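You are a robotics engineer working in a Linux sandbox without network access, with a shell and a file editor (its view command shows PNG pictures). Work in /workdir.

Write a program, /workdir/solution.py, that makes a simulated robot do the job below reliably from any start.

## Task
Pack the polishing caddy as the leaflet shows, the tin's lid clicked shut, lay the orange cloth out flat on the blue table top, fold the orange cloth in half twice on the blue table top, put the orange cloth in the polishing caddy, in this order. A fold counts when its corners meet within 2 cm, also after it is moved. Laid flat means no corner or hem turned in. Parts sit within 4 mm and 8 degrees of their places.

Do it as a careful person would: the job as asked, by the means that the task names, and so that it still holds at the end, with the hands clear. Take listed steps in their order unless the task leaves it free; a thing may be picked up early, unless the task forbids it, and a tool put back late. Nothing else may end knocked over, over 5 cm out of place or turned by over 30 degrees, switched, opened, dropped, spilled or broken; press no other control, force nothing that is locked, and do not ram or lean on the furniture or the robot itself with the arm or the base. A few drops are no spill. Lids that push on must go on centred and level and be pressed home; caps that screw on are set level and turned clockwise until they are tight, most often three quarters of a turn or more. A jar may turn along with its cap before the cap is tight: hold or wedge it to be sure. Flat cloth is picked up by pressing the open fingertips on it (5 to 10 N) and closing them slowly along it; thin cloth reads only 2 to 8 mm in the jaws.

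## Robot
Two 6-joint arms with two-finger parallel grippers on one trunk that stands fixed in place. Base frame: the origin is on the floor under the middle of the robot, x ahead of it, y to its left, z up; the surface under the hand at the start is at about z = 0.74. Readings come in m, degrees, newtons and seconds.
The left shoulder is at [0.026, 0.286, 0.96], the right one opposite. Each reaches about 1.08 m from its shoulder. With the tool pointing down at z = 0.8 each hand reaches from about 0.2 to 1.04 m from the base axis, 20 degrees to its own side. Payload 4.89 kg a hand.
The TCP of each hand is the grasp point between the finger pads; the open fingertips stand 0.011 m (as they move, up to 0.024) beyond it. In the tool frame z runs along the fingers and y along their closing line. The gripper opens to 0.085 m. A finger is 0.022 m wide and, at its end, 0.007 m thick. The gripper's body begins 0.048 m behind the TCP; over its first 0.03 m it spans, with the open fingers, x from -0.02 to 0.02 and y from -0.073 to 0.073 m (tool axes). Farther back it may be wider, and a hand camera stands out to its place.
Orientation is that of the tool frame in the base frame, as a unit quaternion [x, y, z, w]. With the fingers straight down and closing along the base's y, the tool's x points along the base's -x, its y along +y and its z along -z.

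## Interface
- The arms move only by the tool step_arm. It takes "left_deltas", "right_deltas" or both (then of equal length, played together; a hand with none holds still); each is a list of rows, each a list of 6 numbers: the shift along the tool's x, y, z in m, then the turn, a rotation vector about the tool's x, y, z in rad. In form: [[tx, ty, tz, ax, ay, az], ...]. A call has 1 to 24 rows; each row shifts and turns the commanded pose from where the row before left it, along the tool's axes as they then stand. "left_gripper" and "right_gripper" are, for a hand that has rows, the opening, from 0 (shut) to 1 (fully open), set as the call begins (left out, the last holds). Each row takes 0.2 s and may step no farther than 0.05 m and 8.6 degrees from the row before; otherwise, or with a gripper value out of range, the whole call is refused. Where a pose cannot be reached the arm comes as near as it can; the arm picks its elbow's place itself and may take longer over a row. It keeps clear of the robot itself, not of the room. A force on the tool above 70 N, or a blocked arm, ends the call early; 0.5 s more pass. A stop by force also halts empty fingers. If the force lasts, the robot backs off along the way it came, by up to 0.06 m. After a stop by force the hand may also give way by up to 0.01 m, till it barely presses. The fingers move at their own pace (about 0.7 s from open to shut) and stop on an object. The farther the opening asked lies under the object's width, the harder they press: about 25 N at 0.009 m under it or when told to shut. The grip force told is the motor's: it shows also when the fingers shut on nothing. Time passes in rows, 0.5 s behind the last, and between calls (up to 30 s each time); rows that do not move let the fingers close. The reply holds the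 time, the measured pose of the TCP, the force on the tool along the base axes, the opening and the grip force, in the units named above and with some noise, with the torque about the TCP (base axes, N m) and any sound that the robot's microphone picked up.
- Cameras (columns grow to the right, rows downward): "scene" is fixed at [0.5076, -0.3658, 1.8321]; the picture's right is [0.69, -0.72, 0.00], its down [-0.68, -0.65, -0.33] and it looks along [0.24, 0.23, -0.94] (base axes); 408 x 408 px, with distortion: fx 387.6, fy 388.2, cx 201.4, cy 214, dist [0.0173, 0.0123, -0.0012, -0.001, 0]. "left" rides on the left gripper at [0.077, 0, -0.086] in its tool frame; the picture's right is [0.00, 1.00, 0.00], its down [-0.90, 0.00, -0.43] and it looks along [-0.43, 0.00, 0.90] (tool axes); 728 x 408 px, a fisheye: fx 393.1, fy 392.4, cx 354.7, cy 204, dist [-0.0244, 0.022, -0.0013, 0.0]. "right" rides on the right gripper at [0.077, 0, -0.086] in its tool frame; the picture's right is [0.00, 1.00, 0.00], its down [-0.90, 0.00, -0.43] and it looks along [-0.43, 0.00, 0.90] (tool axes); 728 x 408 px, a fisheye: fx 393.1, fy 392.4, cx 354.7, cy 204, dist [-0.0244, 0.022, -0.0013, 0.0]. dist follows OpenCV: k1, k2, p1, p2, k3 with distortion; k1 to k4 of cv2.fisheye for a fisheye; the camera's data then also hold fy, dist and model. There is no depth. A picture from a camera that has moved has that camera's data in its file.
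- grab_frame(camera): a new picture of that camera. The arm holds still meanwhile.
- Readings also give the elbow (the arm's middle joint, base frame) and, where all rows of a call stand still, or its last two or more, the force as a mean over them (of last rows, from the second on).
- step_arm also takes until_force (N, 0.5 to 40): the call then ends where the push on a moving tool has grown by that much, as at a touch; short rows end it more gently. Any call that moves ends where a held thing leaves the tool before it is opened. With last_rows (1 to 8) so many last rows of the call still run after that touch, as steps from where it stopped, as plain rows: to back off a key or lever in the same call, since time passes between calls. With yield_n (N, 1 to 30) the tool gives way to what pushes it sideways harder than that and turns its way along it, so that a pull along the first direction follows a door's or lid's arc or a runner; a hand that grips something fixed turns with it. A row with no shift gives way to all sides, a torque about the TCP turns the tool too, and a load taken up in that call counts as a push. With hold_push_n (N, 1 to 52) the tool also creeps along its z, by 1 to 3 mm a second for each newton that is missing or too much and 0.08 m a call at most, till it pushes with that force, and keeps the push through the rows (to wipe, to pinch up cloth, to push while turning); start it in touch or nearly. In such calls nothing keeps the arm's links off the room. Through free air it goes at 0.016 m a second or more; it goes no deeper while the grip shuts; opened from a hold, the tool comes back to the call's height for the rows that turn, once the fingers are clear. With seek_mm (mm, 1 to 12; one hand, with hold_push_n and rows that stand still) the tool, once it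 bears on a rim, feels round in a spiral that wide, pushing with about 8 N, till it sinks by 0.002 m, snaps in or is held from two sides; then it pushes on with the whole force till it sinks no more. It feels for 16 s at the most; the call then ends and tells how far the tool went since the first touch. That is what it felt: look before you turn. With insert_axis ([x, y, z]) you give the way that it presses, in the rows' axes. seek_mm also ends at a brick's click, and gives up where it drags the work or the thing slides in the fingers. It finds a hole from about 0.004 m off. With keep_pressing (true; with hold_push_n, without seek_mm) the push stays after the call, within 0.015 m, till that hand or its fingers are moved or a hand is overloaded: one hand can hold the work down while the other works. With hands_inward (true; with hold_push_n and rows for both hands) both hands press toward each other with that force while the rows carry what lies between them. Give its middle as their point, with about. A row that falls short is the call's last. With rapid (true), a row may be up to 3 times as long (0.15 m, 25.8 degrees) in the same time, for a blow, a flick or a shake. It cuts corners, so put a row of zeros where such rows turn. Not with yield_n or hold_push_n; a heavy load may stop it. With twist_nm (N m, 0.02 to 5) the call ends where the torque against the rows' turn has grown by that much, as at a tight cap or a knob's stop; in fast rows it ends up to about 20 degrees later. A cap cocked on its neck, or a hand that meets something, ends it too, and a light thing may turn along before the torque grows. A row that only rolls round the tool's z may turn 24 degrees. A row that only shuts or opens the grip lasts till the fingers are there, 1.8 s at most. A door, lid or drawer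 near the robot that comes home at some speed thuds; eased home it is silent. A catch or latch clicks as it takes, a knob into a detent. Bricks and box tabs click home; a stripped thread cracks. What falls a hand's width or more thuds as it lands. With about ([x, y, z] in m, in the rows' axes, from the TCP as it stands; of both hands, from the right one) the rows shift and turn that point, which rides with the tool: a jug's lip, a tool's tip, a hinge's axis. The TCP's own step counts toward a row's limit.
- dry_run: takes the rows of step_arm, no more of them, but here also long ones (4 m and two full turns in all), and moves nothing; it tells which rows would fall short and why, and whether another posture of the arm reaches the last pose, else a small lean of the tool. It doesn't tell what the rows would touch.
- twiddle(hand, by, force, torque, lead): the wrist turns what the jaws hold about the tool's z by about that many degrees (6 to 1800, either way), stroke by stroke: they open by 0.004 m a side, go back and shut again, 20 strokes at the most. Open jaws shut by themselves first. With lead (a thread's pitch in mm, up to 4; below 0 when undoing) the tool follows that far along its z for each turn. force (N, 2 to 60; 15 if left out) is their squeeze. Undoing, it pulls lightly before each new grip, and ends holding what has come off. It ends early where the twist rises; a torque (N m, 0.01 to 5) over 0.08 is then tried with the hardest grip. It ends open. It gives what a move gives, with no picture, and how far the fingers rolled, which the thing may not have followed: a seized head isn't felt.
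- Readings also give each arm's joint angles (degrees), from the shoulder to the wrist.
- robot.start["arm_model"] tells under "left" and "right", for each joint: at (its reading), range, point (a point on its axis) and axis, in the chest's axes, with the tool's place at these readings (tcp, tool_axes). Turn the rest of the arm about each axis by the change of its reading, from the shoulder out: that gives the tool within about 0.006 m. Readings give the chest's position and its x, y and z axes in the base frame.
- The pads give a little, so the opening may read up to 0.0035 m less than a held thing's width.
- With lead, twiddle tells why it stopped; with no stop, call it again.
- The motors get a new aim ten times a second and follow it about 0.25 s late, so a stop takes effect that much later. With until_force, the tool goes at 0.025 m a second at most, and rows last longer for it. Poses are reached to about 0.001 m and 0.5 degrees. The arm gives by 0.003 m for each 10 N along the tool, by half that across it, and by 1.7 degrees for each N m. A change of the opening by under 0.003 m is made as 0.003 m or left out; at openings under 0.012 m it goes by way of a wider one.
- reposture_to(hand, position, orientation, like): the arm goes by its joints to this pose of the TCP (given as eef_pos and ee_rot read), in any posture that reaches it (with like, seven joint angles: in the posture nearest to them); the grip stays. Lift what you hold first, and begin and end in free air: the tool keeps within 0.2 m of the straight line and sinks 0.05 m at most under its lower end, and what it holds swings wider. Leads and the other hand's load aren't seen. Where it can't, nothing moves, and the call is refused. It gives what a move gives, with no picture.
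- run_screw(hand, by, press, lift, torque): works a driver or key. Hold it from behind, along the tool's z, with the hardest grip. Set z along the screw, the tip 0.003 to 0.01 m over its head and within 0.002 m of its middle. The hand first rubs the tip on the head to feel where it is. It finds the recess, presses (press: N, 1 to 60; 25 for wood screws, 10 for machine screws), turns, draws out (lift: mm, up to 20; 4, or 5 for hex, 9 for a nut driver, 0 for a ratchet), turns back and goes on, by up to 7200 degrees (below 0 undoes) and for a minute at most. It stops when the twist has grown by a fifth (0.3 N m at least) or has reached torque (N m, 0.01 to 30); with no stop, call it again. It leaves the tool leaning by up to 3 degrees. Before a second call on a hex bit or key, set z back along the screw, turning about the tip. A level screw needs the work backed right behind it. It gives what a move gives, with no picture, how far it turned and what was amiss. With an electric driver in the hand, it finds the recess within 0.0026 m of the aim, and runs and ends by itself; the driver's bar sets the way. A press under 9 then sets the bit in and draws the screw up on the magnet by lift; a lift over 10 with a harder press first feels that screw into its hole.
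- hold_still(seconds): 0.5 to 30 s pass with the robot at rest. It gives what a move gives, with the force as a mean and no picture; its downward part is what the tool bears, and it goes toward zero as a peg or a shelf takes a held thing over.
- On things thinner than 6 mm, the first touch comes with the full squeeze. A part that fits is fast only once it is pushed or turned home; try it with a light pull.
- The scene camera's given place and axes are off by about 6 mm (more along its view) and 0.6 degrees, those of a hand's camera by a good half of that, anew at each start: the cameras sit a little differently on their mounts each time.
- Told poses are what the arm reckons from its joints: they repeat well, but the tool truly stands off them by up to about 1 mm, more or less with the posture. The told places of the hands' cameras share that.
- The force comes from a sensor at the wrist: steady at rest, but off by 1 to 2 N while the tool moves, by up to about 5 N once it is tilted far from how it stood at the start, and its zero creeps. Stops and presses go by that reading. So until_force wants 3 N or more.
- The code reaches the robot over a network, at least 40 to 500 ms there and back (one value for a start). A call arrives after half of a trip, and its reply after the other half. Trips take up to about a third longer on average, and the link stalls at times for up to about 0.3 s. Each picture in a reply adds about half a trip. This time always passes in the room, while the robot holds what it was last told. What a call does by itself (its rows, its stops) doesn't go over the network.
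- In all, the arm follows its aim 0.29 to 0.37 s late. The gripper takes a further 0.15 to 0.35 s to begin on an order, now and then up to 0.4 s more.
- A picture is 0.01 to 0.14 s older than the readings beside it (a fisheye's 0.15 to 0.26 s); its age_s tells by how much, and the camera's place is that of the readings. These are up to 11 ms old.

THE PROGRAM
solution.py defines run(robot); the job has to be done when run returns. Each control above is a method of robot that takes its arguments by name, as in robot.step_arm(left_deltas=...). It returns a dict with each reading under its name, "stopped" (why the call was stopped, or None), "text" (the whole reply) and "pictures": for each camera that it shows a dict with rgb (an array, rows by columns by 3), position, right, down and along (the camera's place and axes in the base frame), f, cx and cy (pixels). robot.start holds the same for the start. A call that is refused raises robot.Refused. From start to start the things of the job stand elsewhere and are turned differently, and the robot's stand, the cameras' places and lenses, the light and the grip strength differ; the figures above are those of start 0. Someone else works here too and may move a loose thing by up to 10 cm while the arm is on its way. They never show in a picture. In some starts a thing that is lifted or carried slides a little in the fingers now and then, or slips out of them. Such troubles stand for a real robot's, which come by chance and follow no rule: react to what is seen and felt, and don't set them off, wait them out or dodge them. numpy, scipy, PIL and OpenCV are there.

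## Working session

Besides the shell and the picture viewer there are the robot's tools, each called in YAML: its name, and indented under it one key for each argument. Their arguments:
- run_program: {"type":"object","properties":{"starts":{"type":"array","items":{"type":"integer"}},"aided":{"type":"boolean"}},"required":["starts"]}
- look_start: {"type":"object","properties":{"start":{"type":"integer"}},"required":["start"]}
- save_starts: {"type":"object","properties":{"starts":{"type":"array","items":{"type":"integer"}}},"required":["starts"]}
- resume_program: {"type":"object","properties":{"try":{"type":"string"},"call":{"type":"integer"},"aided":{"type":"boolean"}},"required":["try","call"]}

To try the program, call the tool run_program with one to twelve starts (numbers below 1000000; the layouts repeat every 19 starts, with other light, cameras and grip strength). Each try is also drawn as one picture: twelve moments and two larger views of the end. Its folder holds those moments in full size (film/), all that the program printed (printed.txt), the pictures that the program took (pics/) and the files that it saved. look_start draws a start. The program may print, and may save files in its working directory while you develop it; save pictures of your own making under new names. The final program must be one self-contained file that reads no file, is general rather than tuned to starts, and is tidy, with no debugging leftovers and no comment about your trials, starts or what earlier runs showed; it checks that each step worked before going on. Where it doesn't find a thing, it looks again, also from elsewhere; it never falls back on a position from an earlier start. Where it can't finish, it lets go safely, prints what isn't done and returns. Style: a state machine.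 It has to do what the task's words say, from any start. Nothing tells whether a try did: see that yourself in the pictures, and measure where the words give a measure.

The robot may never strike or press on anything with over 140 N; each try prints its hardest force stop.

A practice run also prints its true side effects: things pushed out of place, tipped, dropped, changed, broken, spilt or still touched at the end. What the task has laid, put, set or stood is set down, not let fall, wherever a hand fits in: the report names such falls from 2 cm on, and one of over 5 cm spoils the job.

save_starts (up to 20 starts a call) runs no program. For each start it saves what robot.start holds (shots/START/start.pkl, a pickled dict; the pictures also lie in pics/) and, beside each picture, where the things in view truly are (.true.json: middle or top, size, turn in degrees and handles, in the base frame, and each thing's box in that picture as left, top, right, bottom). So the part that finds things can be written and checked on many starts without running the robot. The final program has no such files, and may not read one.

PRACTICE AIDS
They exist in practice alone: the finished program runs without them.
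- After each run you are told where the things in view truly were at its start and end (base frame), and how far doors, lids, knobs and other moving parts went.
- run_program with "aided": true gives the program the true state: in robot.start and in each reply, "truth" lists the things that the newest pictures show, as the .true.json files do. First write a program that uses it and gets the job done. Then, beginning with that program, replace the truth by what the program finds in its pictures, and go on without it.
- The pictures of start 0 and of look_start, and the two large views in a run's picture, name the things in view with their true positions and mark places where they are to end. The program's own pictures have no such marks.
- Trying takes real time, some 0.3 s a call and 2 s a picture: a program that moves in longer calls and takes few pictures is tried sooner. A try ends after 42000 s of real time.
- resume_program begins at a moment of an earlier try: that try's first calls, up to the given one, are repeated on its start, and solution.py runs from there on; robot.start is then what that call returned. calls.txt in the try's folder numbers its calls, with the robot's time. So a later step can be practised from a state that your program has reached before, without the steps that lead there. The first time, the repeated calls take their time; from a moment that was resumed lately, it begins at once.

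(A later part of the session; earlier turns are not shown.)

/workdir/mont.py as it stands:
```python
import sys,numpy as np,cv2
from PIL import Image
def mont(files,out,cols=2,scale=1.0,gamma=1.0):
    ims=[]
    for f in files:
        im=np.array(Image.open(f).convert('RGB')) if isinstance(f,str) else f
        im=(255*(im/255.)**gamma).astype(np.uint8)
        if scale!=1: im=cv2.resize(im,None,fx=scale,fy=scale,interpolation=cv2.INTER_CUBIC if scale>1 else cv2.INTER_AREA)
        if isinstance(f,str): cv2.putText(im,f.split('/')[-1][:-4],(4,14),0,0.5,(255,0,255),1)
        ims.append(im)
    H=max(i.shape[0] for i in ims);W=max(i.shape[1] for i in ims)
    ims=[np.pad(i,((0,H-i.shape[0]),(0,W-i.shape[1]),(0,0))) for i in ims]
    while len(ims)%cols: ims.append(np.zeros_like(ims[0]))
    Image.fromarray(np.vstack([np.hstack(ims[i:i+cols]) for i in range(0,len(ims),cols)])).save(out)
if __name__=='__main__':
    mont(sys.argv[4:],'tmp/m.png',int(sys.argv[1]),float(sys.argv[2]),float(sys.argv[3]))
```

run_program:
  starts: [0,1,2,3,4,5,7,10,11,12,14,17]
  aided: true

```text
start 0: the program ran to its end; ended at 171 s after 91 calls; force stops 0; side effects: none; picture: runs/017_start0/film.png
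truly, at the start (base frame, m): polishing caddy middle [0.774, -0.425, 0.755], turned 73.0 degrees; wax tin middle [0.716, 0.205, 0.757], turned 72.0 degrees; polish bottle middle [0.591, 0.156, 0.788], turned 44.0 degrees; tire shine bottle middle [0.856, 0.299, 0.783], turned 56.0 degrees; glass cleaner bottle middle [0.691, 0.088, 0.778], turned -173.0 degrees; wax tin lid middle [0.939, 0.093, 0.746], turned -137.0 degrees; orange cloth middle [0.732, -0.069, 0.743], its own corners [[0.587, 0.032, 0.741], [0.636, -0.271, 0.747], [0.706, 0.022, 0.742], [0.891, 0.076, 0.741]], 64% lying open; blue table top top [0.91, -0.12, 0.74], turned -90.0 degrees; polishing caddy top [0.807, -0.435, 0.744], turned 73.0 degrees
truly, at the end (base frame, m): polishing caddy middle [0.771, -0.427, 0.755], turned 72.0 degrees; polish bottle middle [0.669, -0.405, 0.792], turned 80.0 degrees; tire shine bottle middle [0.683, -0.357, 0.787], turned 86.0 degrees; glass cleaner bottle middle [0.697, -0.311, 0.782], turned -113.0 degrees; wax tin lid middle [0.649, -0.459, 0.776], turned -153.0 degrees; orange cloth middle [0.732, -0.069, 0.743], its own corners [[0.587, 0.032, 0.741], [0.636, -0.271, 0.747], [0.706, 0.022, 0.742], [0.891, 0.076, 0.741]], 64% lying open; blue table top top [0.91, -0.12, 0.74], turned -90.0 degrees; polishing caddy top [0.803, -0.437, 0.744], turned 72.0 degrees; caddy leaflet middle [1.064, -0.283, 0.873], turned -88.0 degrees

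start 1: the program ran to its end; ended at 251 s after 125 calls; force stops 0; side effects: none; picture: runs/017_start1/film.png
truly, at the start (base frame, m): polishing caddy middle [0.699, -0.376, 0.755], turned 5.0 degrees; wax tin middle [0.526, 0.289, 0.757], turned -88.0 degrees; polish bottle middle [0.538, 0.153, 0.788], turned -120.0 degrees; tire shine bottle middle [0.725, 0.394, 0.783], turned -28.0 degrees; glass cleaner bottle middle [0.89, 0.328, 0.778], turned 91.0 degrees; wax tin lid middle [0.708, 0.239, 0.746], turned -127.0 degrees; orange cloth middle [0.615, -0.025, 0.743], its own corners [[0.468, 0.075, 0.741], [0.521, -0.228, 0.747], [0.588, 0.065, 0.742], [0.772, 0.122, 0.741]], 64% lying open; blue table top top [0.86, -0.07, 0.74], turned -90.0 degrees; polishing caddy top [0.702, -0.41, 0.744], turned 5.0 degrees; caddy leaflet middle [1.004, -0.389, 0.873], turned -108.0 degrees
truly, at the end (base frame, m): polishing caddy middle [0.692, -0.377, 0.755], turned 4.0 degrees; wax tin middle [0.617, -0.278, 0.761], turned -23.0 degrees; polish bottle middle [0.677, -0.272, 0.792], turned -135.0 degrees; tire shine bottle middle [0.728, -0.27, 0.787], turned -57.0 degrees; glass cleaner bottle middle [0.772, -0.266, 0.782], turned 60.0 degrees; wax tin lid middle [0.62, -0.281, 0.78], turned 127.0 degrees; orange cloth middle [0.615, -0.025, 0.743], its own corners [[0.468, 0.075, 0.741], [0.521, -0.228, 0.747], [0.588, 0.065, 0.742], [0.772, 0.122, 0.741]], 64% lying open; blue table top top [0.86, -0.07, 0.74], turned -90.0 degrees; polishing caddy top [0.695, -0.411, 0.744], turned 4.0 degrees; caddy leaflet middle [1.004, -0.389, 0.873], turned -108.0 degrees

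start 2: the program ran to its end; ended at 194 s after 93 calls; force stops 0; side effects: none; picture: runs/017_start2/film.png
truly, at the start (base frame, m): polishing caddy middle [0.623, -0.321, 0.755], turned 49.0 degrees; wax tin middle [0.487, 0.24, 0.757], turned -153.0 degrees; polish bottle middle [0.779, 0.235, 0.788], turned -23.0 degrees; tire shine bottle middle [0.774, 0.177, 0.783], turned 100.0 degrees; glass cleaner bottle middle [0.606, 0.449, 0.778], turned 156.0 degrees; wax tin lid middle [0.381, 0.307, 0.746], turned 125.0 degrees; orange cloth middle [0.532, 0.081, 0.743], its own corners [[0.386, 0.182, 0.741], [0.436, -0.121, 0.747], [0.506, 0.172, 0.742], [0.691, 0.226, 0.741]], 64% lying open; blue table top top [0.71, 0.03, 0.74], turned -90.0 degrees; polishing caddy top [0.649, -0.343, 0.744], turned 49.0 degrees; caddy leaflet middle [0.975, -0.157, 0.873], turned -91.0 degrees
truly, at the end (base frame, m): polishing caddy middle [0.62, -0.324, 0.755], turned 46.0 degrees; wax tin middle [0.496, -0.301, 0.761], turned 160.0 degrees; polish bottle middle [0.539, -0.258, 0.792], turned -53.0 degrees; tire shine bottle middle [0.574, -0.223, 0.787], turned 130.0 degrees; glass cleaner bottle middle [0.603, -0.188, 0.782], turned 171.0 degrees; wax tin lid middle [0.497, -0.301, 0.776], turned 75.0 degrees; orange cloth middle [0.532, 0.081, 0.743], its own corners [[0.386, 0.182, 0.741], [0.436, -0.121, 0.747], [0.506, 0.172, 0.742], [0.691, 0.226, 0.741]], 64% lying open; blue table top top [0.71, 0.03, 0.74], turned -90.0 degrees; polishing caddy top [0.644, -0.347, 0.744], turned 46.0 degrees

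start 3: the program ran to its end; ended at 204 s after 98 calls; force stops 0; side effects: none; picture: runs/017_start3/film.png
truly, at the start (base frame, m): polishing caddy middle [0.593, -0.405, 0.755], turned -18.0 degrees; wax tin middle [0.592, 0.236, 0.757], turned -125.0 degrees; polish bottle middle [0.66, 0.149, 0.788], turned 153.0 degrees; tire shine bottle middle [0.724, 0.156, 0.783], turned -27.0 degrees; glass cleaner bottle middle [0.583, 0.358, 0.778], turned -3.0 degrees; wax tin lid middle [0.749, 0.343, 0.746], turned 26.0 degrees; orange cloth middle [0.582, -0.019, 0.743], its own corners [[0.437, 0.082, 0.741], [0.486, -0.221, 0.747], [0.556, 0.072, 0.742], [0.741, 0.126, 0.741]], 64% lying open; blue table top top [0.76, -0.07, 0.74], turned -90.0 degrees; polishing caddy top [0.582, -0.437, 0.744], turned -18.0 degrees; caddy leaflet middle [0.902, -0.336, 0.873], turned -86.0 degrees
truly, at the end (base frame, m): polishing caddy middle [0.59, -0.403, 0.755], turned -21.0 degrees; wax tin middle [0.562, -0.279, 0.769], turned -66.0 degrees; polish bottle middle [0.617, -0.3, 0.792], turned 138.0 degrees; tire shine bottle middle [0.662, -0.318, 0.788], turned -56.0 degrees; glass cleaner bottle middle [0.694, -0.331, 0.788], turned -77.0 degrees; wax tin lid middle [0.561, -0.28, 0.788], turned 47.0 degrees; orange cloth middle [0.582, -0.019, 0.743], its own corners [[0.437, 0.082, 0.741], [0.486, -0.221, 0.747], [0.556, 0.072, 0.742], [0.741, 0.126, 0.741]], 64% lying open; blue table top top [0.76, -0.07, 0.74], turned -90.0 degrees; polishing caddy top [0.578, -0.435, 0.744], turned -21.0 degrees; caddy leaflet middle [0.902, -0.336, 0.873], turned -86.0 degrees

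start 4: the program ran to its end; ended at 219 s after 119 calls; force stops 0; side effects: none; picture: runs/017_start4/film.png
truly, at the start (base frame, m): polishing caddy middle [0.63, -0.284, 0.755], turned 142.0 degrees; wax tin middle [0.527, 0.323, 0.757], turned -117.0 degrees; polish bottle middle [0.567, 0.542, 0.788], turned -83.0 degrees; tire shine bottle middle [0.745, 0.13, 0.783], turned -78.0 degrees; glass cleaner bottle middle [0.505, 0.425, 0.778], turned -67.0 degrees; wax tin lid middle [0.742, 0.356, 0.746], turned -139.0 degrees; orange cloth middle [0.488, 0.151, 0.743], its own corners [[0.342, 0.252, 0.741], [0.392, -0.051, 0.747], [0.462, 0.242, 0.742], [0.647, 0.297, 0.741]], 64% lying open; blue table top top [0.71, 0.08, 0.74], turned -90.0 degrees; polishing caddy top [0.651, -0.257, 0.744], turned 142.0 degrees
truly, at the end (base frame, m): polishing caddy middle [0.63, -0.284, 0.755], turned 142.0 degrees; wax tin middle [0.62, -0.409, 0.761], turned -102.0 degrees; polish bottle middle [0.574, -0.373, 0.792], turned -128.0 degrees; tire shine bottle middle [0.531, -0.341, 0.787], turned -108.0 degrees; glass cleaner bottle middle [0.497, -0.314, 0.782], turned -128.0 degrees; wax tin lid middle [0.62, -0.409, 0.775], turned -123.0 degrees; orange cloth middle [0.488, 0.151, 0.743], its own corners [[0.342, 0.252, 0.741], [0.392, -0.051, 0.747], [0.462, 0.242, 0.742], [0.647, 0.297, 0.741]], 64% lying open; blue table top top [0.71, 0.08, 0.74], turned -90.0 degrees; polishing caddy top [0.651, -0.257, 0.744], turned 142.0 degrees

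start 5: the program ran to its end; ended at 214 s after 97 calls; force stops 0; side effects: none; picture: runs/017_start5/film.png
truly, at the start (base frame, m): polishing caddy middle [0.564, -0.453, 0.755], turned 170.0 degrees; wax tin middle [0.753, 0.336, 0.757], turned 64.0 degrees; polish bottle middle [0.593, 0.206, 0.788], turned -119.0 degrees; tire shine bottle middle [0.58, 0.375, 0.783], turned 3.0 degrees; glass cleaner bottle middle [0.614, 0.322, 0.778], turned -44.0 degrees; wax tin lid middle [0.416, 0.161, 0.746], turned -5.0 degrees; orange cloth middle [0.522, -0.012, 0.743], its own corners [[0.38, 0.095, 0.741], [0.417, -0.21, 0.747], [0.5, 0.079, 0.742], [0.686, 0.126, 0.741]], 64% lying open; blue table top top [0.76, -0.07, 0.74], turned -90.0 degrees; polishing caddy top [0.57, -0.419, 0.744], turned 170.0 degrees; caddy leaflet middle [0.857, -0.389, 0.873], turned -82.0 degrees
truly, at the end (base frame, m): polishing caddy middle [0.567, -0.454, 0.755], turned 168.0 degrees; wax tin middle [0.615, -0.569, 0.761], turned 97.0 degrees; polish bottle middle [0.556, -0.557, 0.792], turned -130.0 degrees; tire shine bottle middle [0.507, -0.549, 0.787], turned -68.0 degrees; glass cleaner bottle middle [0.463, -0.537, 0.782], turned -74.0 degrees; wax tin lid middle [0.615, -0.569, 0.775], turned -6.0 degrees; orange cloth middle [0.522, -0.012, 0.743], its own corners [[0.38, 0.095, 0.741], [0.417, -0.21, 0.747], [0.5, 0.079, 0.742], [0.686, 0.126, 0.741]], 64% lying open; blue table top top [0.76, -0.07, 0.74], turned -90.0 degrees; polishing caddy top [0.573, -0.42, 0.744], turned 168.0 degrees; caddy leaflet middle [0.857, -0.389, 0.873], turned -82.0 degrees

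start 7: the program ran to its end; ended at 194 s after 107 calls; force stops 0; side effects: none; picture: runs/017_start7/film.png
truly, at the start (base frame, m): polishing caddy middle [0.816, -0.272, 0.755], turned 93.0 degrees; wax tin middle [0.689, 0.354, 0.757], turned 40.0 degrees; polish bottle middle [0.654, 0.226, 0.788], turned -63.0 degrees; tire shine bottle middle [0.58, 0.271, 0.783], turned -178.0 degrees; glass cleaner bottle middle [0.825, 0.342, 0.778], turned 75.0 degrees; wax tin lid middle [1.017, 0.191, 0.746], turned 154.0 degrees; orange cloth middle [0.732, 0.031, 0.743], its own corners [[0.586, 0.132, 0.741], [0.636, -0.171, 0.747], [0.706, 0.122, 0.742], [0.891, 0.176, 0.741]], 64% lying open; blue table top top [0.91, -0.02, 0.74], turned -90.0 degrees; polishing caddy top [0.85, -0.27, 0.744], turned 93.0 degrees
truly, at the end (base frame, m): polishing caddy middle [0.811, -0.276, 0.755], turned 91.0 degrees; polish bottle middle [0.705, -0.289, 0.792], turned -123.0 degrees; tire shine bottle middle [0.704, -0.235, 0.787], turned -101.0 degrees; glass cleaner bottle middle [0.705, -0.19, 0.782], turned 135.0 degrees; wax tin lid middle [0.706, -0.346, 0.775], turned 139.0 degrees; orange cloth middle [0.732, 0.031, 0.743], its own corners [[0.586, 0.132, 0.741], [0.636, -0.171, 0.747], [0.706, 0.122, 0.742], [0.891, 0.176, 0.741]], 64% lying open; blue table top top [0.91, -0.02, 0.74], turned -90.0 degrees; polishing caddy top [0.845, -0.276, 0.744], turned 91.0 degrees; caddy leaflet middle [1.108, -0.219, 0.873], turned -93.0 degrees

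start 10: the program ran to its end; ended at 212 s after 111 calls; force stops 0; side effects: none; picture: runs/017_start10/film.png
truly, at the start (base frame, m): polishing caddy middle [0.772, -0.531, 0.755], turned 123.0 degrees; wax tin middle [0.734, 0.109, 0.757], turned -112.0 degrees; polish bottle middle [0.917, 0.057, 0.788], turned 28.0 degrees; tire shine bottle middle [0.803, 0.313, 0.783], turned -164.0 degrees; glass cleaner bottle middle [0.849, 0.127, 0.778], turned -73.0 degrees; wax tin lid middle [0.584, 0.25, 0.746], turned -138.0 degrees; orange cloth middle [0.682, -0.069, 0.743], its own corners [[0.537, 0.032, 0.741], [0.586, -0.271, 0.747], [0.656, 0.022, 0.742], [0.841, 0.076, 0.741]], 64% lying open; blue table top top [0.86, -0.12, 0.74], turned -90.0 degrees; polishing caddy top [0.801, -0.512, 0.744], turned 123.0 degrees
truly, at the end (base frame, m): polishing caddy middle [0.778, -0.529, 0.755], turned 122.0 degrees; wax tin middle [0.726, -0.642, 0.761], turned -108.0 degrees; polish bottle middle [0.695, -0.594, 0.792], turned -47.0 degrees; tire shine bottle middle [0.668, -0.548, 0.787], turned 107.0 degrees; glass cleaner bottle middle [0.644, -0.513, 0.782], turned -162.0 degrees; wax tin lid middle [0.726, -0.642, 0.775], turned -122.0 degrees; orange cloth middle [0.682, -0.069, 0.743], its own corners [[0.537, 0.032, 0.741], [0.586, -0.271, 0.747], [0.656, 0.022, 0.742], [0.841, 0.076, 0.741]], 64% lying open; blue table top top [0.86, -0.12, 0.74], turned -90.0 degrees; polishing caddy top [0.807, -0.511, 0.744], turned 122.0 degrees

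start 11: the program ran to its end; ended at 74 s after 41 calls; force stops 0; side effects: pk lid is still touched; picture: runs/017_start11/film.png
truly, at the start (base frame, m): polishing caddy middle [0.805, -0.268, 0.755], turned 99.0 degrees; wax tin middle [0.939, 0.28, 0.757], turned -146.0 degrees; polish bottle middle [0.794, 0.336, 0.788], turned 120.0 degrees; tire shine bottle middle [0.783, 0.418, 0.783], turned 79.0 degrees; glass cleaner bottle middle [0.586, 0.298, 0.778], turned 29.0 degrees; wax tin lid middle [0.951, 0.423, 0.746], turned -61.0 degrees; orange cloth middle [0.732, 0.131, 0.743], its own corners [[0.587, 0.232, 0.741], [0.636, -0.072, 0.747], [0.706, 0.222, 0.742], [0.891, 0.275, 0.741]], 64% lying open; blue table top top [0.91, 0.08, 0.74], turned -90.0 degrees; polishing caddy top [0.838, -0.262, 0.744], turned 99.0 degrees
truly, at the end (base frame, m): polishing caddy middle [0.805, -0.268, 0.755], turned 99.0 degrees; wax tin middle [0.712, -0.353, 0.761], turned -176.0 degrees; polish bottle middle [0.794, 0.336, 0.788], turned 120.0 degrees; tire shine bottle middle [0.783, 0.418, 0.783], turned 79.0 degrees; glass cleaner bottle middle [0.586, 0.298, 0.778], turned 29.0 degrees; wax tin lid middle [0.979, 0.372, 0.746], turned -57.0 degrees; orange cloth middle [0.732, 0.131, 0.743], its own corners [[0.587, 0.232, 0.741], [0.636, -0.072, 0.747], [0.706, 0.222, 0.742], [0.891, 0.275, 0.741]], 64% lying open; blue table top top [0.91, 0.08, 0.74], turned -90.0 degrees; polishing caddy top [0.838, -0.262, 0.744], turned 99.0 degrees

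start 12: the program ran to its end; ended at 175 s after 97 calls; force stops 0; side effects: none; picture: runs/017_start12/film.png
truly, at the start (base frame, m): polishing caddy middle [0.69, -0.299, 0.755], turned -76.0 degrees; wax tin middle [0.715, 0.409, 0.757], turned 61.0 degrees; polish bottle middle [0.701, 0.301, 0.788], turned 92.0 degrees; tire shine bottle middle [0.624, 0.32, 0.783], turned 17.0 degrees; glass cleaner bottle middle [0.58, 0.41, 0.778], turned -56.0 degrees; wax tin lid middle [0.528, 0.316, 0.746], turned 9.0 degrees; orange cloth middle [0.632, 0.081, 0.743], its own corners [[0.487, 0.182, 0.741], [0.536, -0.122, 0.747], [0.606, 0.172, 0.742], [0.791, 0.225, 0.741]], 64% lying open; blue table top top [0.81, 0.03, 0.74], turned -90.0 degrees; polishing caddy top [0.657, -0.307, 0.744], turned -76.0 degrees; caddy leaflet middle [0.98, -0.133, 0.873], turned -89.0 degrees
truly, at the end (base frame, m): polishing caddy middle [0.693, -0.294, 0.755], turned -77.0 degrees; wax tin middle [0.781, -0.203, 0.761], turned 31.0 degrees; polish bottle middle [0.794, -0.259, 0.792], turned 47.0 degrees; tire shine bottle middle [0.805, -0.309, 0.787], turned 47.0 degrees; glass cleaner bottle middle [0.816, -0.355, 0.782], turned -26.0 degrees; wax tin lid middle [0.781, -0.203, 0.775], turned 9.0 degrees; orange cloth middle [0.632, 0.081, 0.743], its own corners [[0.487, 0.182, 0.741], [0.536, -0.122, 0.747], [0.606, 0.172, 0.742], [0.791, 0.225, 0.741]], 64% lying open; blue table top top [0.81, 0.03, 0.74], turned -90.0 degrees; polishing caddy top [0.66, -0.302, 0.744], turned -77.0 degrees; caddy leaflet middle [0.98, -0.133, 0.873], turned -89.0 degrees

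start 14: the program ran to its end; ended at 34 s after 17 calls; force stops 0; side effects: none; picture: runs/017_start14/film.png
truly, at the start (base frame, m): polishing caddy middle [0.635, -0.522, 0.755], turned -17.0 degrees; wax tin middle [0.928, 0.146, 0.757], turned -17.0 degrees; polish bottle middle [0.833, 0.165, 0.788], turned -128.0 degrees; tire shine bottle middle [0.808, 0.301, 0.783], turned 19.0 degrees; glass cleaner bottle middle [0.501, 0.132, 0.778], turned -75.0 degrees; wax tin lid middle [0.624, 0.15, 0.746], turned 179.0 degrees; orange cloth middle [0.637, -0.061, 0.743], its own corners [[0.5, 0.052, 0.741], [0.524, -0.255, 0.747], [0.619, 0.031, 0.742], [0.807, 0.07, 0.741]], 63% lying open; blue table top top [0.86, -0.12, 0.74], turned -90.0 degrees; polishing caddy top [0.625, -0.555, 0.744], turned -17.0 degrees
truly, at the end (base frame, m): polishing caddy middle [0.635, -0.522, 0.755], turned -17.0 degrees; wax tin middle [0.895, 0.098, 0.757], turned -18.0 degrees; polish bottle middle [0.833, 0.165, 0.788], turned -128.0 degrees; tire shine bottle middle [0.808, 0.301, 0.783], turned 19.0 degrees; glass cleaner bottle middle [0.501, 0.132, 0.778], turned -75.0 degrees; wax tin lid middle [0.624, 0.15, 0.746], turned 179.0 degrees; orange cloth middle [0.637, -0.061, 0.743], its own corners [[0.5, 0.052, 0.741], [0.524, -0.255, 0.747], [0.619, 0.031, 0.742], [0.807, 0.07, 0.741]], 63% lying open; blue table top top [0.86, -0.12, 0.74], turned -90.0 degrees; polishing caddy top [0.625, -0.555, 0.744], turned -17.0 degrees; caddy leaflet middle [1.089, -0.377, 0.873], turned -103.0 degrees

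start 17: the program ran to its end; ended at 138 s after 63 calls; force stops 0; side effects: none; picture: runs/017_start17/film.png
truly, at the start (base frame, m): polishing caddy middle [0.699, -0.494, 0.755], turned 166.0 degrees; wax tin middle [0.484, 0.134, 0.757], turned -130.0 degrees; polish bottle middle [0.674, 0.169, 0.788], turned 68.0 degrees; tire shine bottle middle [0.613, 0.214, 0.783], turned -73.0 degrees; glass cleaner bottle middle [0.533, 0.36, 0.778], turned -32.0 degrees; wax tin lid middle [0.886, 0.215, 0.746], turned 127.0 degrees; orange cloth middle [0.671, -0.03, 0.743], its own corners [[0.524, 0.069, 0.741], [0.577, -0.234, 0.747], [0.644, 0.06, 0.742], [0.828, 0.117, 0.741]], 64% lying open; blue table top top [0.81, -0.07, 0.74], turned -90.0 degrees; polishing caddy top [0.707, -0.46, 0.744], turned 166.0 degrees
truly, at the end (base frame, m): polishing caddy middle [0.699, -0.495, 0.755], turned 166.0 degrees; wax tin middle [0.742, -0.615, 0.761], turned -70.0 degrees; polish bottle middle [0.678, -0.52, 0.771], turned 19.0 degrees; wax tin lid middle [0.742, -0.615, 0.775], turned 162.0 degrees; orange cloth middle [0.671, -0.03, 0.743], its own corners [[0.524, 0.069, 0.741], [0.577, -0.234, 0.747], [0.644, 0.06, 0.742], [0.828, 0.117, 0.741]], 64% lying open; blue table top top [0.81, -0.07, 0.74], turned -90.0 degrees; polishing caddy top [0.707, -0.462, 0.744], turned 166.0 degrees; caddy leaflet middle [1.024, -0.307, 0.873], turned -85.0 degrees
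```

```bash
cd /workdir; cut -c1-330 runs/017_start1/log.txt | sed -n 1,75p
```

```text
1 {'tilt': 0, 'press': 'tips', 'err': 0.002}
#1 t1.4 run.survey 3 {} l [0.56, 0.2796, 1.0199] F[-0.1, -0.4, -0.1] w0.0853 r [0.5597, -0.3301, 1.02] F[0.3, 0.2, -0.3] w0.0853
#2 pic p00_survey_l
#3 pic p01_survey_r
#4 t4.9 run.survey 10 {} l [0.6003, 0.2095, 1.0201] F[0.2, -0.1, -0.4] w0.0853 r [0.5999, -0.4003, 1.0201] F[0.5, 0.5, -0.4] w0.0853
#5 pic p02_survey_l
#6 pic p03_survey_r
#7 t10.4 run.survey 20 {} l [0.6004, 0.3504, 1.0205] F[0.1, -0.5, 0.1] w0.0853 r [0.5997, -0.2601, 1.0205] F[0.5, -0.9, -0.5] w0.0853
#8 pic p04_survey_l
#9 pic p05_survey_r
#10 pic p06_survey_s
pick right wax tin [0.526, 0.289, 0.74] (np.float64(3.723802404184841), 0, 15, 75)
travel right 1.02 0.8805 0.0429 0.0746
#11 t14.8 pick.travel 11 {'left_gripper': 1.0} l [0.4205, 0.5804, 1.0003] F[-0.2, -0.4, 0.1] w0.0853
#12 t18.9 pick.travel 12 {'right_gripper': 0.94} r [0.5274, 0.2888, 0.8821] F[0.0, -0.5, -0.3] w0.0803
#13 pic p07_pick_r
#14 t21.6 pack.pick 3 {} r [0.5266, 0.2889, 0.8013] F[0.2, -0.1, 0.2] w0.08
#15 t23.4 pack.pick 1 {'until_force': 6} r [0.5266, 0.2889, 0.7815] F[-0.2, 0.4, 0.1] w0.08
#16 t25.1 pack.pick 1 {'right_gripper': 0.49} r [0.5266, 0.2889, 0.7817] F[-0.2, 0.4, 0.5] w0.0536
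insert wax tin 3.0016 75
travel right 0.9 0.9 0.0235 0.0575
#17 t30.1 insert.travel 17 {} r [0.6205, -0.2769, 0.8452] F[0.1, -0.2, -0.8] w0.0536
#18 pic p08_insert_r
inhand wax tin [-0.0001, 0.0, -0.0] 0 off [-0.002, -0.0, 0.0]
#19 t31.6 pack.insert 2 {} r [0.6184, -0.2768, 0.8072] F[0.5, -0.4, -1.1] w0.0536
#20 t33.2 pack.insert 8 {'until_force': 4} r [0.6193, -0.2771, 0.8002] F[-0.5, 0.0, -1.6] w0.0536 stopped in row 4 (right hand): the force on the tool changed by as much as was asked; the commanded pose now lies on the row's line, as far along as the tool got
high 0.0157
#21 t51.8 pack.insert 2 {'hold_push_n': 10, 'seek_mm': 5} r [0.6136, -0.2782, 0.7812] F[2.3, -3.1, 4.1] w0.0536 the right tool went since the first touch: [-0.0054, -0.0018, -0.007]
high -0.0033 [-0.0045, -0.0012]
#22 t53.7 insert.let_go 1 {'right_gripper': 0.78} r [0.6134, -0.2781, 0.7812] F[0.7, 0.0, -0.1] w0.0667
#23 t55.0 insert.let_go 2 {} r [0.6125, -0.2774, 0.8276] F[0.3, 0.6, -0.9] w0.0667
#24 pic p09_insert_r
RESULT wax tin [-0.0011, 0.001, 0.0] 0 [0.693, -0.378, 5.0]
pick left wax tin lid [0.708, 0.239, 0.7395] (1.4722222222222223, 0, 15, 0)
travel left 1.0 0.8616 0.064 0.1738
#25 t59.0 pick.travel 12 {'right_gripper': 1.0} r [0.5001, -0.4495, 0.9977] F[0.8, 0.5, -0.4] w0.0853
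#26 t62.8 pick.travel 10 {'left_gripper': 0.96} l [0.7081, 0.2393, 0.8627] F[-0.1, 0.0, 0.1] w0.0824
#27 pic p10_pick_l
#28 t65.6 pack.pick 3 {} l [0.7084, 0.2382, 0.7796] F[0.2, 0.5, -0.4] w0.0824
#29 t67.2 pack.pick 1 {'until_force': 6} l [0.708, 0.2385, 0.7628] F[0.1, -0.1, 0.1] w0.0824
#30 t68.8 pack.pick 1 {'left_gripper': 0.52} l [0.708, 0.2385, 0.763] F[0.0, -0.1, 0.6] w0.0551
travel left 0.8 0.8021 0.0413 0.2519
#31 t70.4 set_down.travel 3 {} l [0.6801, 0.2098, 0.8037] F[0.2, 0.5, -0.5] w0.0551
#32 pic p11_set_down_l
#33 t72.0 pack.set_down 2 {} l [0.6795, 0.2089, 0.7717] F[-0.1, -0.3, 0.4] w0.0551
#34 t73.6 pack.set_down 5 {'until_force': 4} l [0.6798, 0.2094, 0.7627] F[0.4, -0.2, 0.6] w0.0551 stopped in row 4 (left hand): the force on the tool changed by as much as was asked; the commanded pose now lies on the row's line, as far along as the tool got
#35 t75.0 set_down.let_go 1 {'left_gripper': 0.8} l [0.6798, 0.2094, 0.7627] F[0.2, -0.3, -0.2] w0.0679
#36 t76.3 set_down.let_go 2 {} l [0.6798, 0.2096, 0.8085] F[-0.3, -0.1, -0.6] w0.0679
#37 pic p12_set_down_l
set wax tin lid [-0.0, -0.001, -0.0005] 0
pick right wax tin lid [0.68, 0.209, 0.7395] (np.float64(3.064523082646195), 0, 15, -75)
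travel right 1.0 0.8616 0.0702 0.0469
#38 t80.5 pick.travel 12 {'left_gripper': 1.0} l [0.4205, 0.5809, 0.9992] F[-0.2, -0.5, 0.1] w0.0853
#39 t84.6 pick.travel 16 {'right_gripper': 0.96} r [0.6764, 0.2105, 0.8559] F[-0.4, 0.0, -1.1] w0.0824
#40 pic p13_pick_r
#41 t86.4 pack.pick 3 {} r [0.6768, 0.21, 0.7734] F[0.8, -0.4, 0.0] w0.0824
#42 t88.0 pack.pick 1 {'until_force': 6} r [0.6766, 0.2101, 0.7562] F[0.2, -0.3, 0.1] w0.0824
#43 t89.7 pack.pick 1 {'right_gripper': 0.52} r [0.6773, 0.2097, 0.7601] F[0.4, -1.4, 6.6] w0.0551
insert wax tin lid 2.3423 -75
travel right 0.8 0.8491 0.0339 0.0401
#44 t93.2 insert.travel 13 {} r [0.6124, -0.2785, 0.8451] F[-0.2, 0.1, -0.3] w0.0551
#45 pic p14_insert_r
inhand wax tin lid [-0.0011, -0.002, -0.0025] 0 off [0.0019, -0.0005, 0.0]
#46 t95.0 pack.insert 3 {} r [0.615, -0.2789, 0.8018] F[0.1, 0.1, -0.5] w0.0551
#47 t96.5 pack.insert 7 {'until_force': 4} r [0.6146, -0.2789, 0.7975] F[0.0, -0.2, -0.5] w0.0551 stopped in row 3 (right hand): the force on the tool changed by as much as was asked; the commanded pose now lies on the row's line, as far along as the tool got
high 0.0084
#48 t114.0 pack.insert 2 {'hold_push_n': 10, 'seek_mm': 5} r [0.6178, -0.281, 0.7912] F[-0.7, 4.4, 6.9] w0.0551 the right tool went since the first touch: [0.0029, -0.0021, -0.006]
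high 0.0021 [0.0018, -0.0015]
#49 t115.8 insert.let_go 1 {'right_gripper': 0.8} r [0.6178, -0.281, 0.7911] F[-0.5, 0.1, -0.1] w0.0679
#50 t117.1 insert.let_go 2 {} r [0.6167, -0.2825, 0.8346] F[0.6, 0.4, -0.6] w0.0679
#51 pic p15_insert_r
lid [0.0039, -0.004, 0.0065] 19
#52 t119.3 pack.insert 1 {'right_gripper': 0.0} r [0.6134, -0.281, 0.8314] F[0.9, -0.2, -0.9] w0.0
#53 t120.4 pack.insert 1 {} r [0.6136, -0.2802, 0.8155] F[0.2, 0.5, 4.7] w0.0
#54 t121.6 pack.insert 6 {'until_force': 4} r [0.6134, -0.2801, 0.8155] F[0.6, 0.1, 0.6] w0.0 stopped in row 2 (right hand): the force on the tool changed by as much as was asked; the commanded pose now lies on the row's line, as far along as the tool got
```

```bash
cd /workdir; for s in 11 14 17; do echo == $s; tail -22 runs/017_start$s/log.txt | cut -c1-260; done; grep -h -E 'MOVED|left the tool' runs/017_*/log.txt | cut -c1-200
```

```text
== 11
RESULT wax tin [0.0003, 0.0006, 0.0] 0 [0.805, -0.268, 99.0]
pick left wax tin lid [0.951, 0.423, 0.7395] (1.4722222222222223, 0, 15, 0)
travel left 1.0 0.8616 0.0522 0.0395
#37 t65.4 pick.travel 8 {'right_gripper': 1.0} r [0.5, -0.4496, 1.0007] F[-0.1, 0.1, 0.4] w0.0851
#38 t69.1 pick.travel 12 {'left_gripper': 0.96} l [0.9518, 0.4222, 0.8599] F[0.0, -0.3, 0.1] w0.0821
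#39 pic p13_pick_l
#40 t71.3 pack.pick 3 {} l [0.9519, 0.4228, 0.7774] F[0.6, -0.7, -0.3] w0.0821
#41 t73.4 pack.pick 1 {'until_force': 6} l [0.9524, 0.4228, 0.7643] F[-0.3, 0.5, 1.7] w0.0821 stopped in row 1 (left hand): the force on the tool changed by as much as was asked; the commanded pose now lies on the row's line, as far along as the tool got
Traceback (most recent call last):
  File "solution.py", line 435, in run
    for n in PARTS: J.pack(n)
                    ~~~~~~^^^
  File "solution.py", line 429, in pack
    if s.pick('left',name,p,pl): s.set_down('left',name,p,pl[3]); s.moved=name
       ~~~~~~^^^^^^^^^^^^^^^^^^
  File "solution.py", line 384, in pick
    A.go({h:P},until_force=6)
    ~~~~^^^^^^^^^^^^^^^^^^^^^
  File "solution.py", line 213, in go
    raise Trouble(self.last["stopped"])
<run_path>.Trouble: stopped in row 1 (left hand): the force on the tool changed by as much as was asked; the commanded pose now lies on the row's line, as far along as the tool got

== 14
#14 t27.6 pack.pick 3 {} l [0.926, 0.1453, 0.8016] F[0.2, -0.3, 0.0] w0.0803
#15 t29.5 pack.pick 1 {'until_force': 6} l [0.926, 0.1452, 0.7814] F[0.4, -0.4, 0.1] w0.0803
#16 t31.4 pack.pick 1 {'left_gripper': 0.49} l [0.926, 0.1452, 0.7817] F[0.3, -0.1, 0.4] w0.0536
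travel left 0.82 0.8221 0.0189 0.0408
#17 t34.0 set_down.travel 11 {} l [0.8, -0.0297, 0.821] F[0.2, 0.0, 0.2] w0.0425 stopped in row 6 (left hand): the held thing left the tool; the commanded pose is now the measured one
Traceback (most recent call last):
  File "solution.py", line 435, in run
    for n in PARTS: J.pack(n)
                    ~~~~~~^^^
  File "solution.py", line 429, in pack
    if s.pick('left',name,p,pl): s.set_down('left',name,p,pl[3]); s.moved=name
                                 ~~~~~~~~~~^^^^^^^^^^^^^^^^^^^^^
  File "solution.py", line 392, in set_down
    s.travel(h,shifted(P,Z*0.04),name); s.look(h)
    ~~~~~~~~^^^^^^^^^^^^^^^^^^^^^^^^^^
  File "solution.py", line 372, in travel
    if W: A.go(*[{h:w} for w in W],grip=grip)
          ~~~~^^^^^^^^^^^^^^^^^^^^^^^^^^^^^^^
  File "solution.py", line 213, in go
    raise Trouble(self.last["stopped"])
<run_path>.Trouble: stopped in row 6 (left hand): the held thing left the tool; the commanded pose is now the measured one

== 17
#61 t131.1 pack.pick 2 {'until_force': 6} r [0.6772, 0.1692, 0.798] F[0.3, 0.2, 0.4] w0.064
#62 t133.0 pack.pick 1 {'right_gripper': 0.31} r [0.6772, 0.1691, 0.7983] F[-0.1, 0.0, 1.2] w0.037
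insert polish bottle 2.0336 0
travel right 0.82 0.8611 0.0186 0.0698
#63 t138.3 insert.travel 19 {} r [0.6832, -0.591, 0.8606] F[0.1, -0.1, 0.2] w0.0261 stopped in row 19 (right hand): the held thing left the tool; the commanded pose is now the measured one
Traceback (most recent call last):
  File "solution.py", line 435, in run
    for n in PARTS: J.pack(n)
                    ~~~~~~^^^
  File "solution.py", line 426, in pack
    if s.pick('right',name,goal,pl): s.insert(name); return
                                     ~~~~~~~~^^^^^^
  File "solution.py", line 401, in insert
    s.travel(h,shifted(holding(name,foot,yaw,s.tilt),Z*0.06),name); s.look(h); s.truth()
    ~~~~~~~~^^^^^^^^^^^^^^^^^^^^^^^^^^^^^^^^^^^^^^^^^^^^^^^^^^^^^^
  File "solution.py", line 372, in travel
    if W: A.go(*[{h:w} for w in W],grip=grip)
          ~~~~^^^^^^^^^^^^^^^^^^^^^^^^^^^^^^^
  File "solution.py", line 213, in go
    raise Trouble(self.last["stopped"])
<run_path>.Trouble: stopped in row 19 (right hand): the held thing left the tool; the commanded pose is now the measured one

#17 t34.0 set_down.travel 11 {} l [0.8, -0.0297, 0.821] F[0.2, 0.0, 0.2] w0.0425 stopped in row 6 (left hand): the held thing left the tool; the commanded pose is now the measured one
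<run_path>.Trouble: stopped in row 6 (left hand): the held thing left the tool; the commanded pose is now the measured one
#63 t138.3 insert.travel 19 {} r [0.6832, -0.591, 0.8606] F[0.1, -0.1, 0.2] w0.0261 stopped in row 19 (right hand): the held thing left the tool; the commanded pose is now the measured one
<run_path>.Trouble: stopped in row 19 (right hand): the held thing left the tool; the commanded pose is now the measured one
```

```bash
cd /workdir; for s in 0 4 11 2 7 1 5 12 3 10 17; do echo == $s $(head -1 runs/017_start$s/log.txt); grep -E '^(inhand|high|RESULT|lid)|first touch|click|heard|sound|icrophone' runs/017_start$s/log.txt | sed -E 's/^#[0-9]+ (t[0-9.]+) .*(the right tool went since the first touch|r \[.*w0\.[0-9]+)/\1/' | cut -c1-130 | awk '{printf "%s | ", $0} /^RESULT/{print ""}' | sed -E 's/(inhand|RESULT) (wax |tire |glass |polish )?//g; s/bottle //g; s/0\.0/.0/g'; done
```

```text
== 0 0 {'tilt': 30, 'press': 'hold', 'err': 0}
tin [-.0006, .0001, .0] 0 off [.0, .0, .0] | high -.0004 | tin [.0004, .0001, .0] 0 [0.774, -0.425, 73.0] | 
tin lid [.0024, .0001, .0005] 0 off [.0, .0, .0] | high .0092 | t7.0: [-.0058, .0024, -.004] | high -.0003 [-.0057, .0018] | high -.0096 | tin lid [-.0, .002, .0025] 0 [0.771, -0.427, 72.0] | 
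[.0004, .0019, -.001] 1 off [.0, -.0, .0] | high .0055 | [.0014, -.0011, .0] 0 [0.771, -0.427, 72.0] | 
shine [-.0013, -.0016, .0] 0 off [-.0, .0, .0] | high -.0009 | shine [-.0003, -.0016, .0] 0 [0.771, -0.427, 72.0] | 
cleaner [-.0004, .0001, -.0] 0 off [.0, .0, .0] | high -.0006 | cleaner [-.0004, .0011, .0] 0 [0.771, -0.427, 72.0] | 
== 4 4 {'tilt': 0, 'press': 'hold', 'err': 0}
tin [-.0002, .0002, -.001] 0 off [.0, -.0, .0] | high .0003 | tin [.0008, .0002, .0] 0 [0.63, -0.284, 142.0] | 
tin lid [-.0012, .0002, -.0005] 0 off [.0, -.0, .0] | high .0106 | t85.5: [.0, .0011, -.0076] stopped in row 2 (right hand): it sank and bears again, or is held from two sides; the commanded pos | high .0018 [.0002, .0013] | t87.7 heard: snap | high -.0099 | tin lid [-.0002, .0012, .0015] 0 [0.63, -0.284, 142.0] | 
[.0001, .0003, .0] 0 off [.0, .0, .0] | high -.0049 | [.0011, -.0007, .0] 0 [0.63, -0.284, 142.0] | 
shine [-.0017, .0009, .0] 0 off [-.0, -.0, .0] | high -.0006 | shine [-.0017, .0009, .0] 0 [0.63, -0.284, 142.0] | 
cleaner [.0001, -.0001, -.001] 0 off [.0, .0, .0] | high .0003 | cleaner [.0001, -.0001, .0] 0 [0.63, -0.284, 142.0] | 
== 11 8 {'tilt': 20, 'press': 'hold', 'err': 0}
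tin [-.0007, .0006, -.003] 0 off [-.0, .0, .0] | high .0044 | tin [.0003, .0006, .0] 0 [0.805, -0.268, 99.0] | 
== 2 2 {'tilt': 20, 'press': 'hold', 'err': 0.001}
tin [.0005, -.0014, -.001] 0 off [.0002, -.001, .0] | high .0155 | t50.2: [-.0042, -.0041, -.0042] | high -.0039 [-.0032, -.0047] | tin [-.0018, -.0016, .0] 0 [0.621, -0.327, 48.0] | 
tin lid [-.0018, .0014, -.0015] 0 off [.0004, -.0009, .0] | high .009 | t75.7: [.0009, -.0008, -.0094] stopped in row 2 (right hand): it sank and bears again, or is held from two sides; the commanded | high -.0009 [.0001, .0002] | high -.0091 | tin lid [.0002, -.0006, .0025] 0 [0.621, -0.327, 48.0] | 
[-.0009, -.0002, .0] 0 off [-.0005, .0009, .0] | high .0103 | t119.8: [.0031, .0045, -.0006] | high -.0059 [.0023, .0043] | [.0018, -.0001, .0] 0 [0.62, -0.324, 46.0] | 
shine [.0004, .0002, -.0] 0 off [.0001, -.001, .0] | high -.0024 | shine [.0014, -.0018, .0] 0 [0.62, -0.324, 46.0] | 
cleaner [-.0012, .0015, -.0] 0 off [-.0008, -.0006, .0] | high .0014 | cleaner [-.0012, .0005, .0] 0 [0.62, -0.324, 46.0] | 
== 7 6 {'tilt': 30, 'press': 'hold', 'err': 0.001}
tin [-.0013, -.0006, .001] 0 off [.0009, -.0005, .0] | high .0147 | t49.8: [-.0054, .0013, -.0039] | high -.0038 [-.0051, .0008] | tin [-.0007, .0028, .0] 0 [0.813, -0.278, 91.0] | 
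tin lid [-.0007, .0038, -.0015] 0 off [-.0002, .001, .0] | high .0091 | t94.7: [-.0016, -.0016, -.0108] heard: snap stopped in row 2 (right hand): it sank and bears again, or is held from two sides;  | high -.0018 [-.0009, .0024] | high -.0089 | tin lid [-.0005, .0, .0015] 0 [0.813, -0.277, 9.0] | 
[-.0005, -.003, -.004] 1 off [-.001, -.0001, .0] | high -.0042 | [-.0005, -.003, .0] 0 [0.813, -0.277, 9.0] | 
shine [-.0005, .001, -.001] 1 off [-.001, -.0001, .0] | high .0019 | shine [-.0005, .0, .0] 0 [0.812, -0.277, 9.0] | 
cleaner [-.0005, .0015, -.0] 0 off [-.0007, .0007, .0] | high .0172 | t187.0: [-.001, -.0024, -.0161] stopped in row 2 (right hand): it sank and bears again, or is held from two sides; the commande | high .001 [-.001, -.0014] | cleaner [.001, .0014, .0] 0 [0.811, -0.276, 91.0] | 
== 1 1 {'tilt': 0, 'press': 'tips', 'err': 0.002}
tin [-.0001, .0, -.0] 0 off [-.002, -.0, .0] | high .0157 | t51.8: [-.0054, -.0018, -.007] | high -.0033 [-.0045, -.0012] | tin [-.0011, .001, .0] 0 [0.693, -0.378, 5.0] | 
tin lid [-.0011, -.002, -.0025] 0 off [.0019, -.0005, .0] | high .0084 | t114.0: [.0029, -.0021, -.006] | high .0021 [.0018, -.0015] | lid [.0039, -.004, .0065] 19 | tin lid [.0042, -.0054, .0065] 16 [0.692, -0.377, 4.0] | 
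[-.0007, .0005, -.0] 0 off [.0007, .0019, .0] | high .0164 | t149.3: [.0006, -.0012, -.016] stopped in row 2 (right hand): it sank and bears again, or is held from two sides; the commanded | high .0003 [.0013, -.0015] | [.0013, .0005, .0] 0 [0.692, -0.377, 4.0] | 
shine [.0015, .0009, .002] 0 off [.0009, -.0018, .0] | high -.0023 | shine [.0025, -.0011, .0] 0 [0.692, -0.377, 4.0] | 
cleaner [-.0009, .0007, -.001] 0 off [.0016, -.0012, .0] | high .0001 | cleaner [.0011, -.0003, .0] 0 [0.692, -0.377, 4.0] | 
== 5 5 {'tilt': 20, 'press': 'tips', 'err': 0.002}
tin [-.0006, .0001, -.002] 0 off [-.0019, -.0007, .0] | high .0164 | t67.2: [.0023, -.0001, -.0126] stopped in row 2 (right hand): it sank and bears again, or is held from two sides; the commanded | high .0003 [.0031, .0011] | tin [.0004, .0011, .0] 0 [0.565, -0.454, 17.0] | 
tin lid [.0004, -.0009, .0005] 0 off [.002, -.0002, .0] | high .0101 | t96.3: [-.0032, .0024, -.0098] heard: snap stopped in row 2 (right hand): it sank and bears again, or is held from two sides; t | high .0001 [-.0024, .0019] | lid [-.0006, .0011, .0015] 0 | tin lid [.0004, .0011, .0015] 0 [0.565, -0.454, 17.0] | 
[-.0015, .0006, -.0] 0 off [.0007, .0019, .0] | high -.0001 | [-.0015, .0016, .0] 0 [0.565, -0.454, 17.0] | 
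shine [.0007, -.0002, -.0] 0 off [.002, -.0004, .0] | high .0163 | t164.1: [-.002, .0016, -.0159] stopped in row 2 (right hand): it sank and bears again, or is held from two sides; the commanded | high .0003 [-.0014, .0009] | shine [.0007, .0008, .0] 0 [0.565, -0.454, 17.0] | 
cleaner [.0005, -.0001, -.0] 0 off [-.002, -.0001, .0] | high .016 | t207.5: [.0023, .0052, .0] | high .0005 [.0033, .0056] | cleaner [.0025, .0022, .0] 0 [0.567, -0.454, 168.0] | 
== 12 9 {'tilt': 30, 'press': 'tips', 'err': 0.002}
tin [.0006, .0006, -.002] 2 off [.0019, -.0005, .0] | high .019 | t50.8: [-.002, .0007, -.0149] stopped in row 2 (right hand): it sank and bears again, or is held from two sides; the commanded  | high .0038 [-.0004, .0009] | tin [-.0004, .0006, .0] 0 [0.691, -0.299, -76.0] | 
tin lid [-.0014, -.0014, .0005] 0 off [-.0019, -.0008, .0] | high .0105 | t75.3: [.0019, .0011, -.0088] stopped in row 2 (right hand): it sank and bears again, or is held from two sides; the commanded  | high .0018 [.0025, .0007] | lid [-.0004, -.0004, .0025] 0 | t83.7 heard: snap | tin lid [.0006, -.0004, .0015] 0 [0.691, -0.299, -76.0] | 
[-.0009, -.0002, .0] 0 off [.002, .0002, .0] | high .0154 | t121.6: [.0019, .0059, .0] | high .0001 [.0014, .0059] | [.0005, .0015, .0] 0 [0.693, -0.293, -77.0] | 
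shine [-.0, -.0008, -.001] 0 off [-.0, .002, .0] | high -.0014 | shine [-.0, .0012, .0] 0 [0.693, -0.293, -77.0] | 
cleaner [-.0013, -.0024, .0] 0 off [.0019, .0007, .0] | high .0147 | t169.6: [-.0003, -.0006, -.0145] stopped in row 2 (right hand): it sank and bears again, or is held from two sides; the command | high -.0004 [-.0005, .0006] | cleaner [.0007, -.0004, .0] 0 [0.693, -0.294, -77.0] | 
== 3 3 {'tilt': 30, 'press': 'tips', 'err': 0.003}
tin [-.001, -.001, -.001] 0 off [-.0006, .0029, .0] | high .0159 | t34.6: [-.0006, -.0002, -.0074] stopped in row 2 (right hand): it sank and bears again, or is held from two sides; the commande | high .0081 [-.0, -.0008] | tin [-.0, .002, .008] 20 [0.593, -0.404, -18.0] | 
tin lid [-.0, .0, -.0005] 0 off [-.0006, .0029, .0] | high .0164 | t88.8: [.0001, -.0005, -.0075] stopped in row 2 (right hand): it sank and bears again, or is held from two sides; the commanded | high .0082 [.001, -.0001] | lid [-.001, .001, .0145] 3 | tin lid [-.0022, -.0015, .0145] 3 [0.593, -0.403, -19.0] | 
[-.0019, -.001, .001] 0 off [.0024, .0018, .0] | high .0134 | t135.0: [-.0055, .0018, -.003] | high -.0043 [-.006, .001] | [-.0009, -.0, .0] 0 [0.588, -0.401, -19.0] | 
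shine [.0009, .0016, -.001] 1 off [-.0015, -.0026, .0] | high -.0017 | shine [-.0011, -.0004, .0] 0 [0.588, -0.401, -19.0] | 
cleaner [.0029, -.0006, -.001] 0 off [.0009, -.0029, .0] | high .0164 | t197.5: [.0006, -.0049, -.0026] | high .0139 [.0006, -.0045] | cleaner [-.0146, .0045, .006] 29 [0.59, -0.403, -21.0] | 
== 10 7 {'tilt': 0, 'press': 'tips', 'err': 0.003}
tin [.0014, .0012, .0] 0 off [.0022, .0021, .0] | high .0154 | t49.1: [.0034, .0046, -.0038] | high -.0036 [.0044, .0034] | tin [.0014, .0013, .0] 0 [0.779, -0.527, 122.0] | 
tin lid [.0004, -.0007, .0005] 0 off [.0016, -.0025, .0] | high .0092 | t79.8: [-.0027, .0033, -.0094] stopped in row 2 (right hand): it sank and bears again, or is held from two sides; the commanded | high -.0001 [-.0033, .0025] | lid [-.0006, .0013, .0025] 0 | t88.6 heard: snap | tin lid [.0004, .0013, .0015] 0 [0.778, -0.528, 122.0] | 
[-.0018, .0014, -.002] 0 off [.0018, -.0024, .0] | high .0015 | [.0012, -.0006, .0] 0 [0.778, -0.528, 122.0] | 
shine [.0002, -.0009, -.003] 1 off [.0011, .0028, .0] | high .0026 | shine [.0012, .0021, .0] 0 [0.778, -0.528, 122.0] | 
cleaner [-.0007, .0016, .004] 1 off [.0013, -.0027, .0] | high .0122 | t205.9: [.0012, .0003, -.0161] stopped in row 2 (right hand): it sank and bears again, or is held from two sides; the commanded | high -.004 [.0009, -.0005] | cleaner [.0013, -.0014, .0] 0 [0.778, -0.529, 122.0] | 
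== 17 11 {'tilt': 20, 'press': 'tips', 'err': 0.003}
tin [-.0004, -.0007, .0] 0 off [-.0026, .0014, .0] | high .0157 | t44.8: [.0037, .0003, -.016] stopped in row 2 (right hand): it sank and bears again, or is held from two sides; the commanded p | high -.0005 [.0031, .0005] | tin [.0006, .0013, .0] 0 [0.699, -0.494, 166.0] | 
tin lid [-.0004, -.0017, -.0005] 0 off [-.0026, .0014, .0] | high .0102 | t106.0: [.0014, -.0033, -.0052] stopped in row 2 (right hand): it sank and bears again, or is held from two sides; the commande | high .005 [.0017, -.0038] | lid [-.0004, -.0007, .0025] 0 | t117.6 heard: snap | tin lid [.0006, -.0007, .0015] 0 [0.699, -0.495, 166.0] | 
```

```bash
cd /workdir
grep -c snap runs/017_start*/log.txt; ls runs/017_start7/*.png | xargs -n1 basename | tr '\n' ' '; python3 mont.py 3 0.75 0.8 runs/017_start7/p0[0-5]*.png runs/017_start7/*insert*.png
```

```text
runs/017_start0/log.txt:0
runs/017_start1/log.txt:0
runs/017_start10/log.txt:1
runs/017_start11/log.txt:0
runs/017_start12/log.txt:1
runs/017_start14/log.txt:0
runs/017_start17/log.txt:1
runs/017_start2/log.txt:0
runs/017_start3/log.txt:0
runs/017_start4/log.txt:1
runs/017_start5/log.txt:1
runs/017_start7/log.txt:1
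film.png p00_survey_l.png p01_survey_r.png p02_survey_l.png p03_survey_r.png p04_survey_l.png p05_survey_r.png p06_survey_s.png p07_pick_r.png p08_insert_r.png p09_insert_r.png p10_pick_l.png p11_set_down_l.png p12_set_down_l.png p13_pick_r.png p14_insert_r.png p15_insert_r.png p16_pick_r.png p17_insert_r.png p18_insert_r.png p19_pick_r.png p20_insert_r.png p21_insert_r.png p22_pick_l.png p23_set_down_l.png p24_set_down_l.png p25_pick_r.png p26_insert_r.png p27_insert_r.png p28_run_r.png p29_run_s.png 
```

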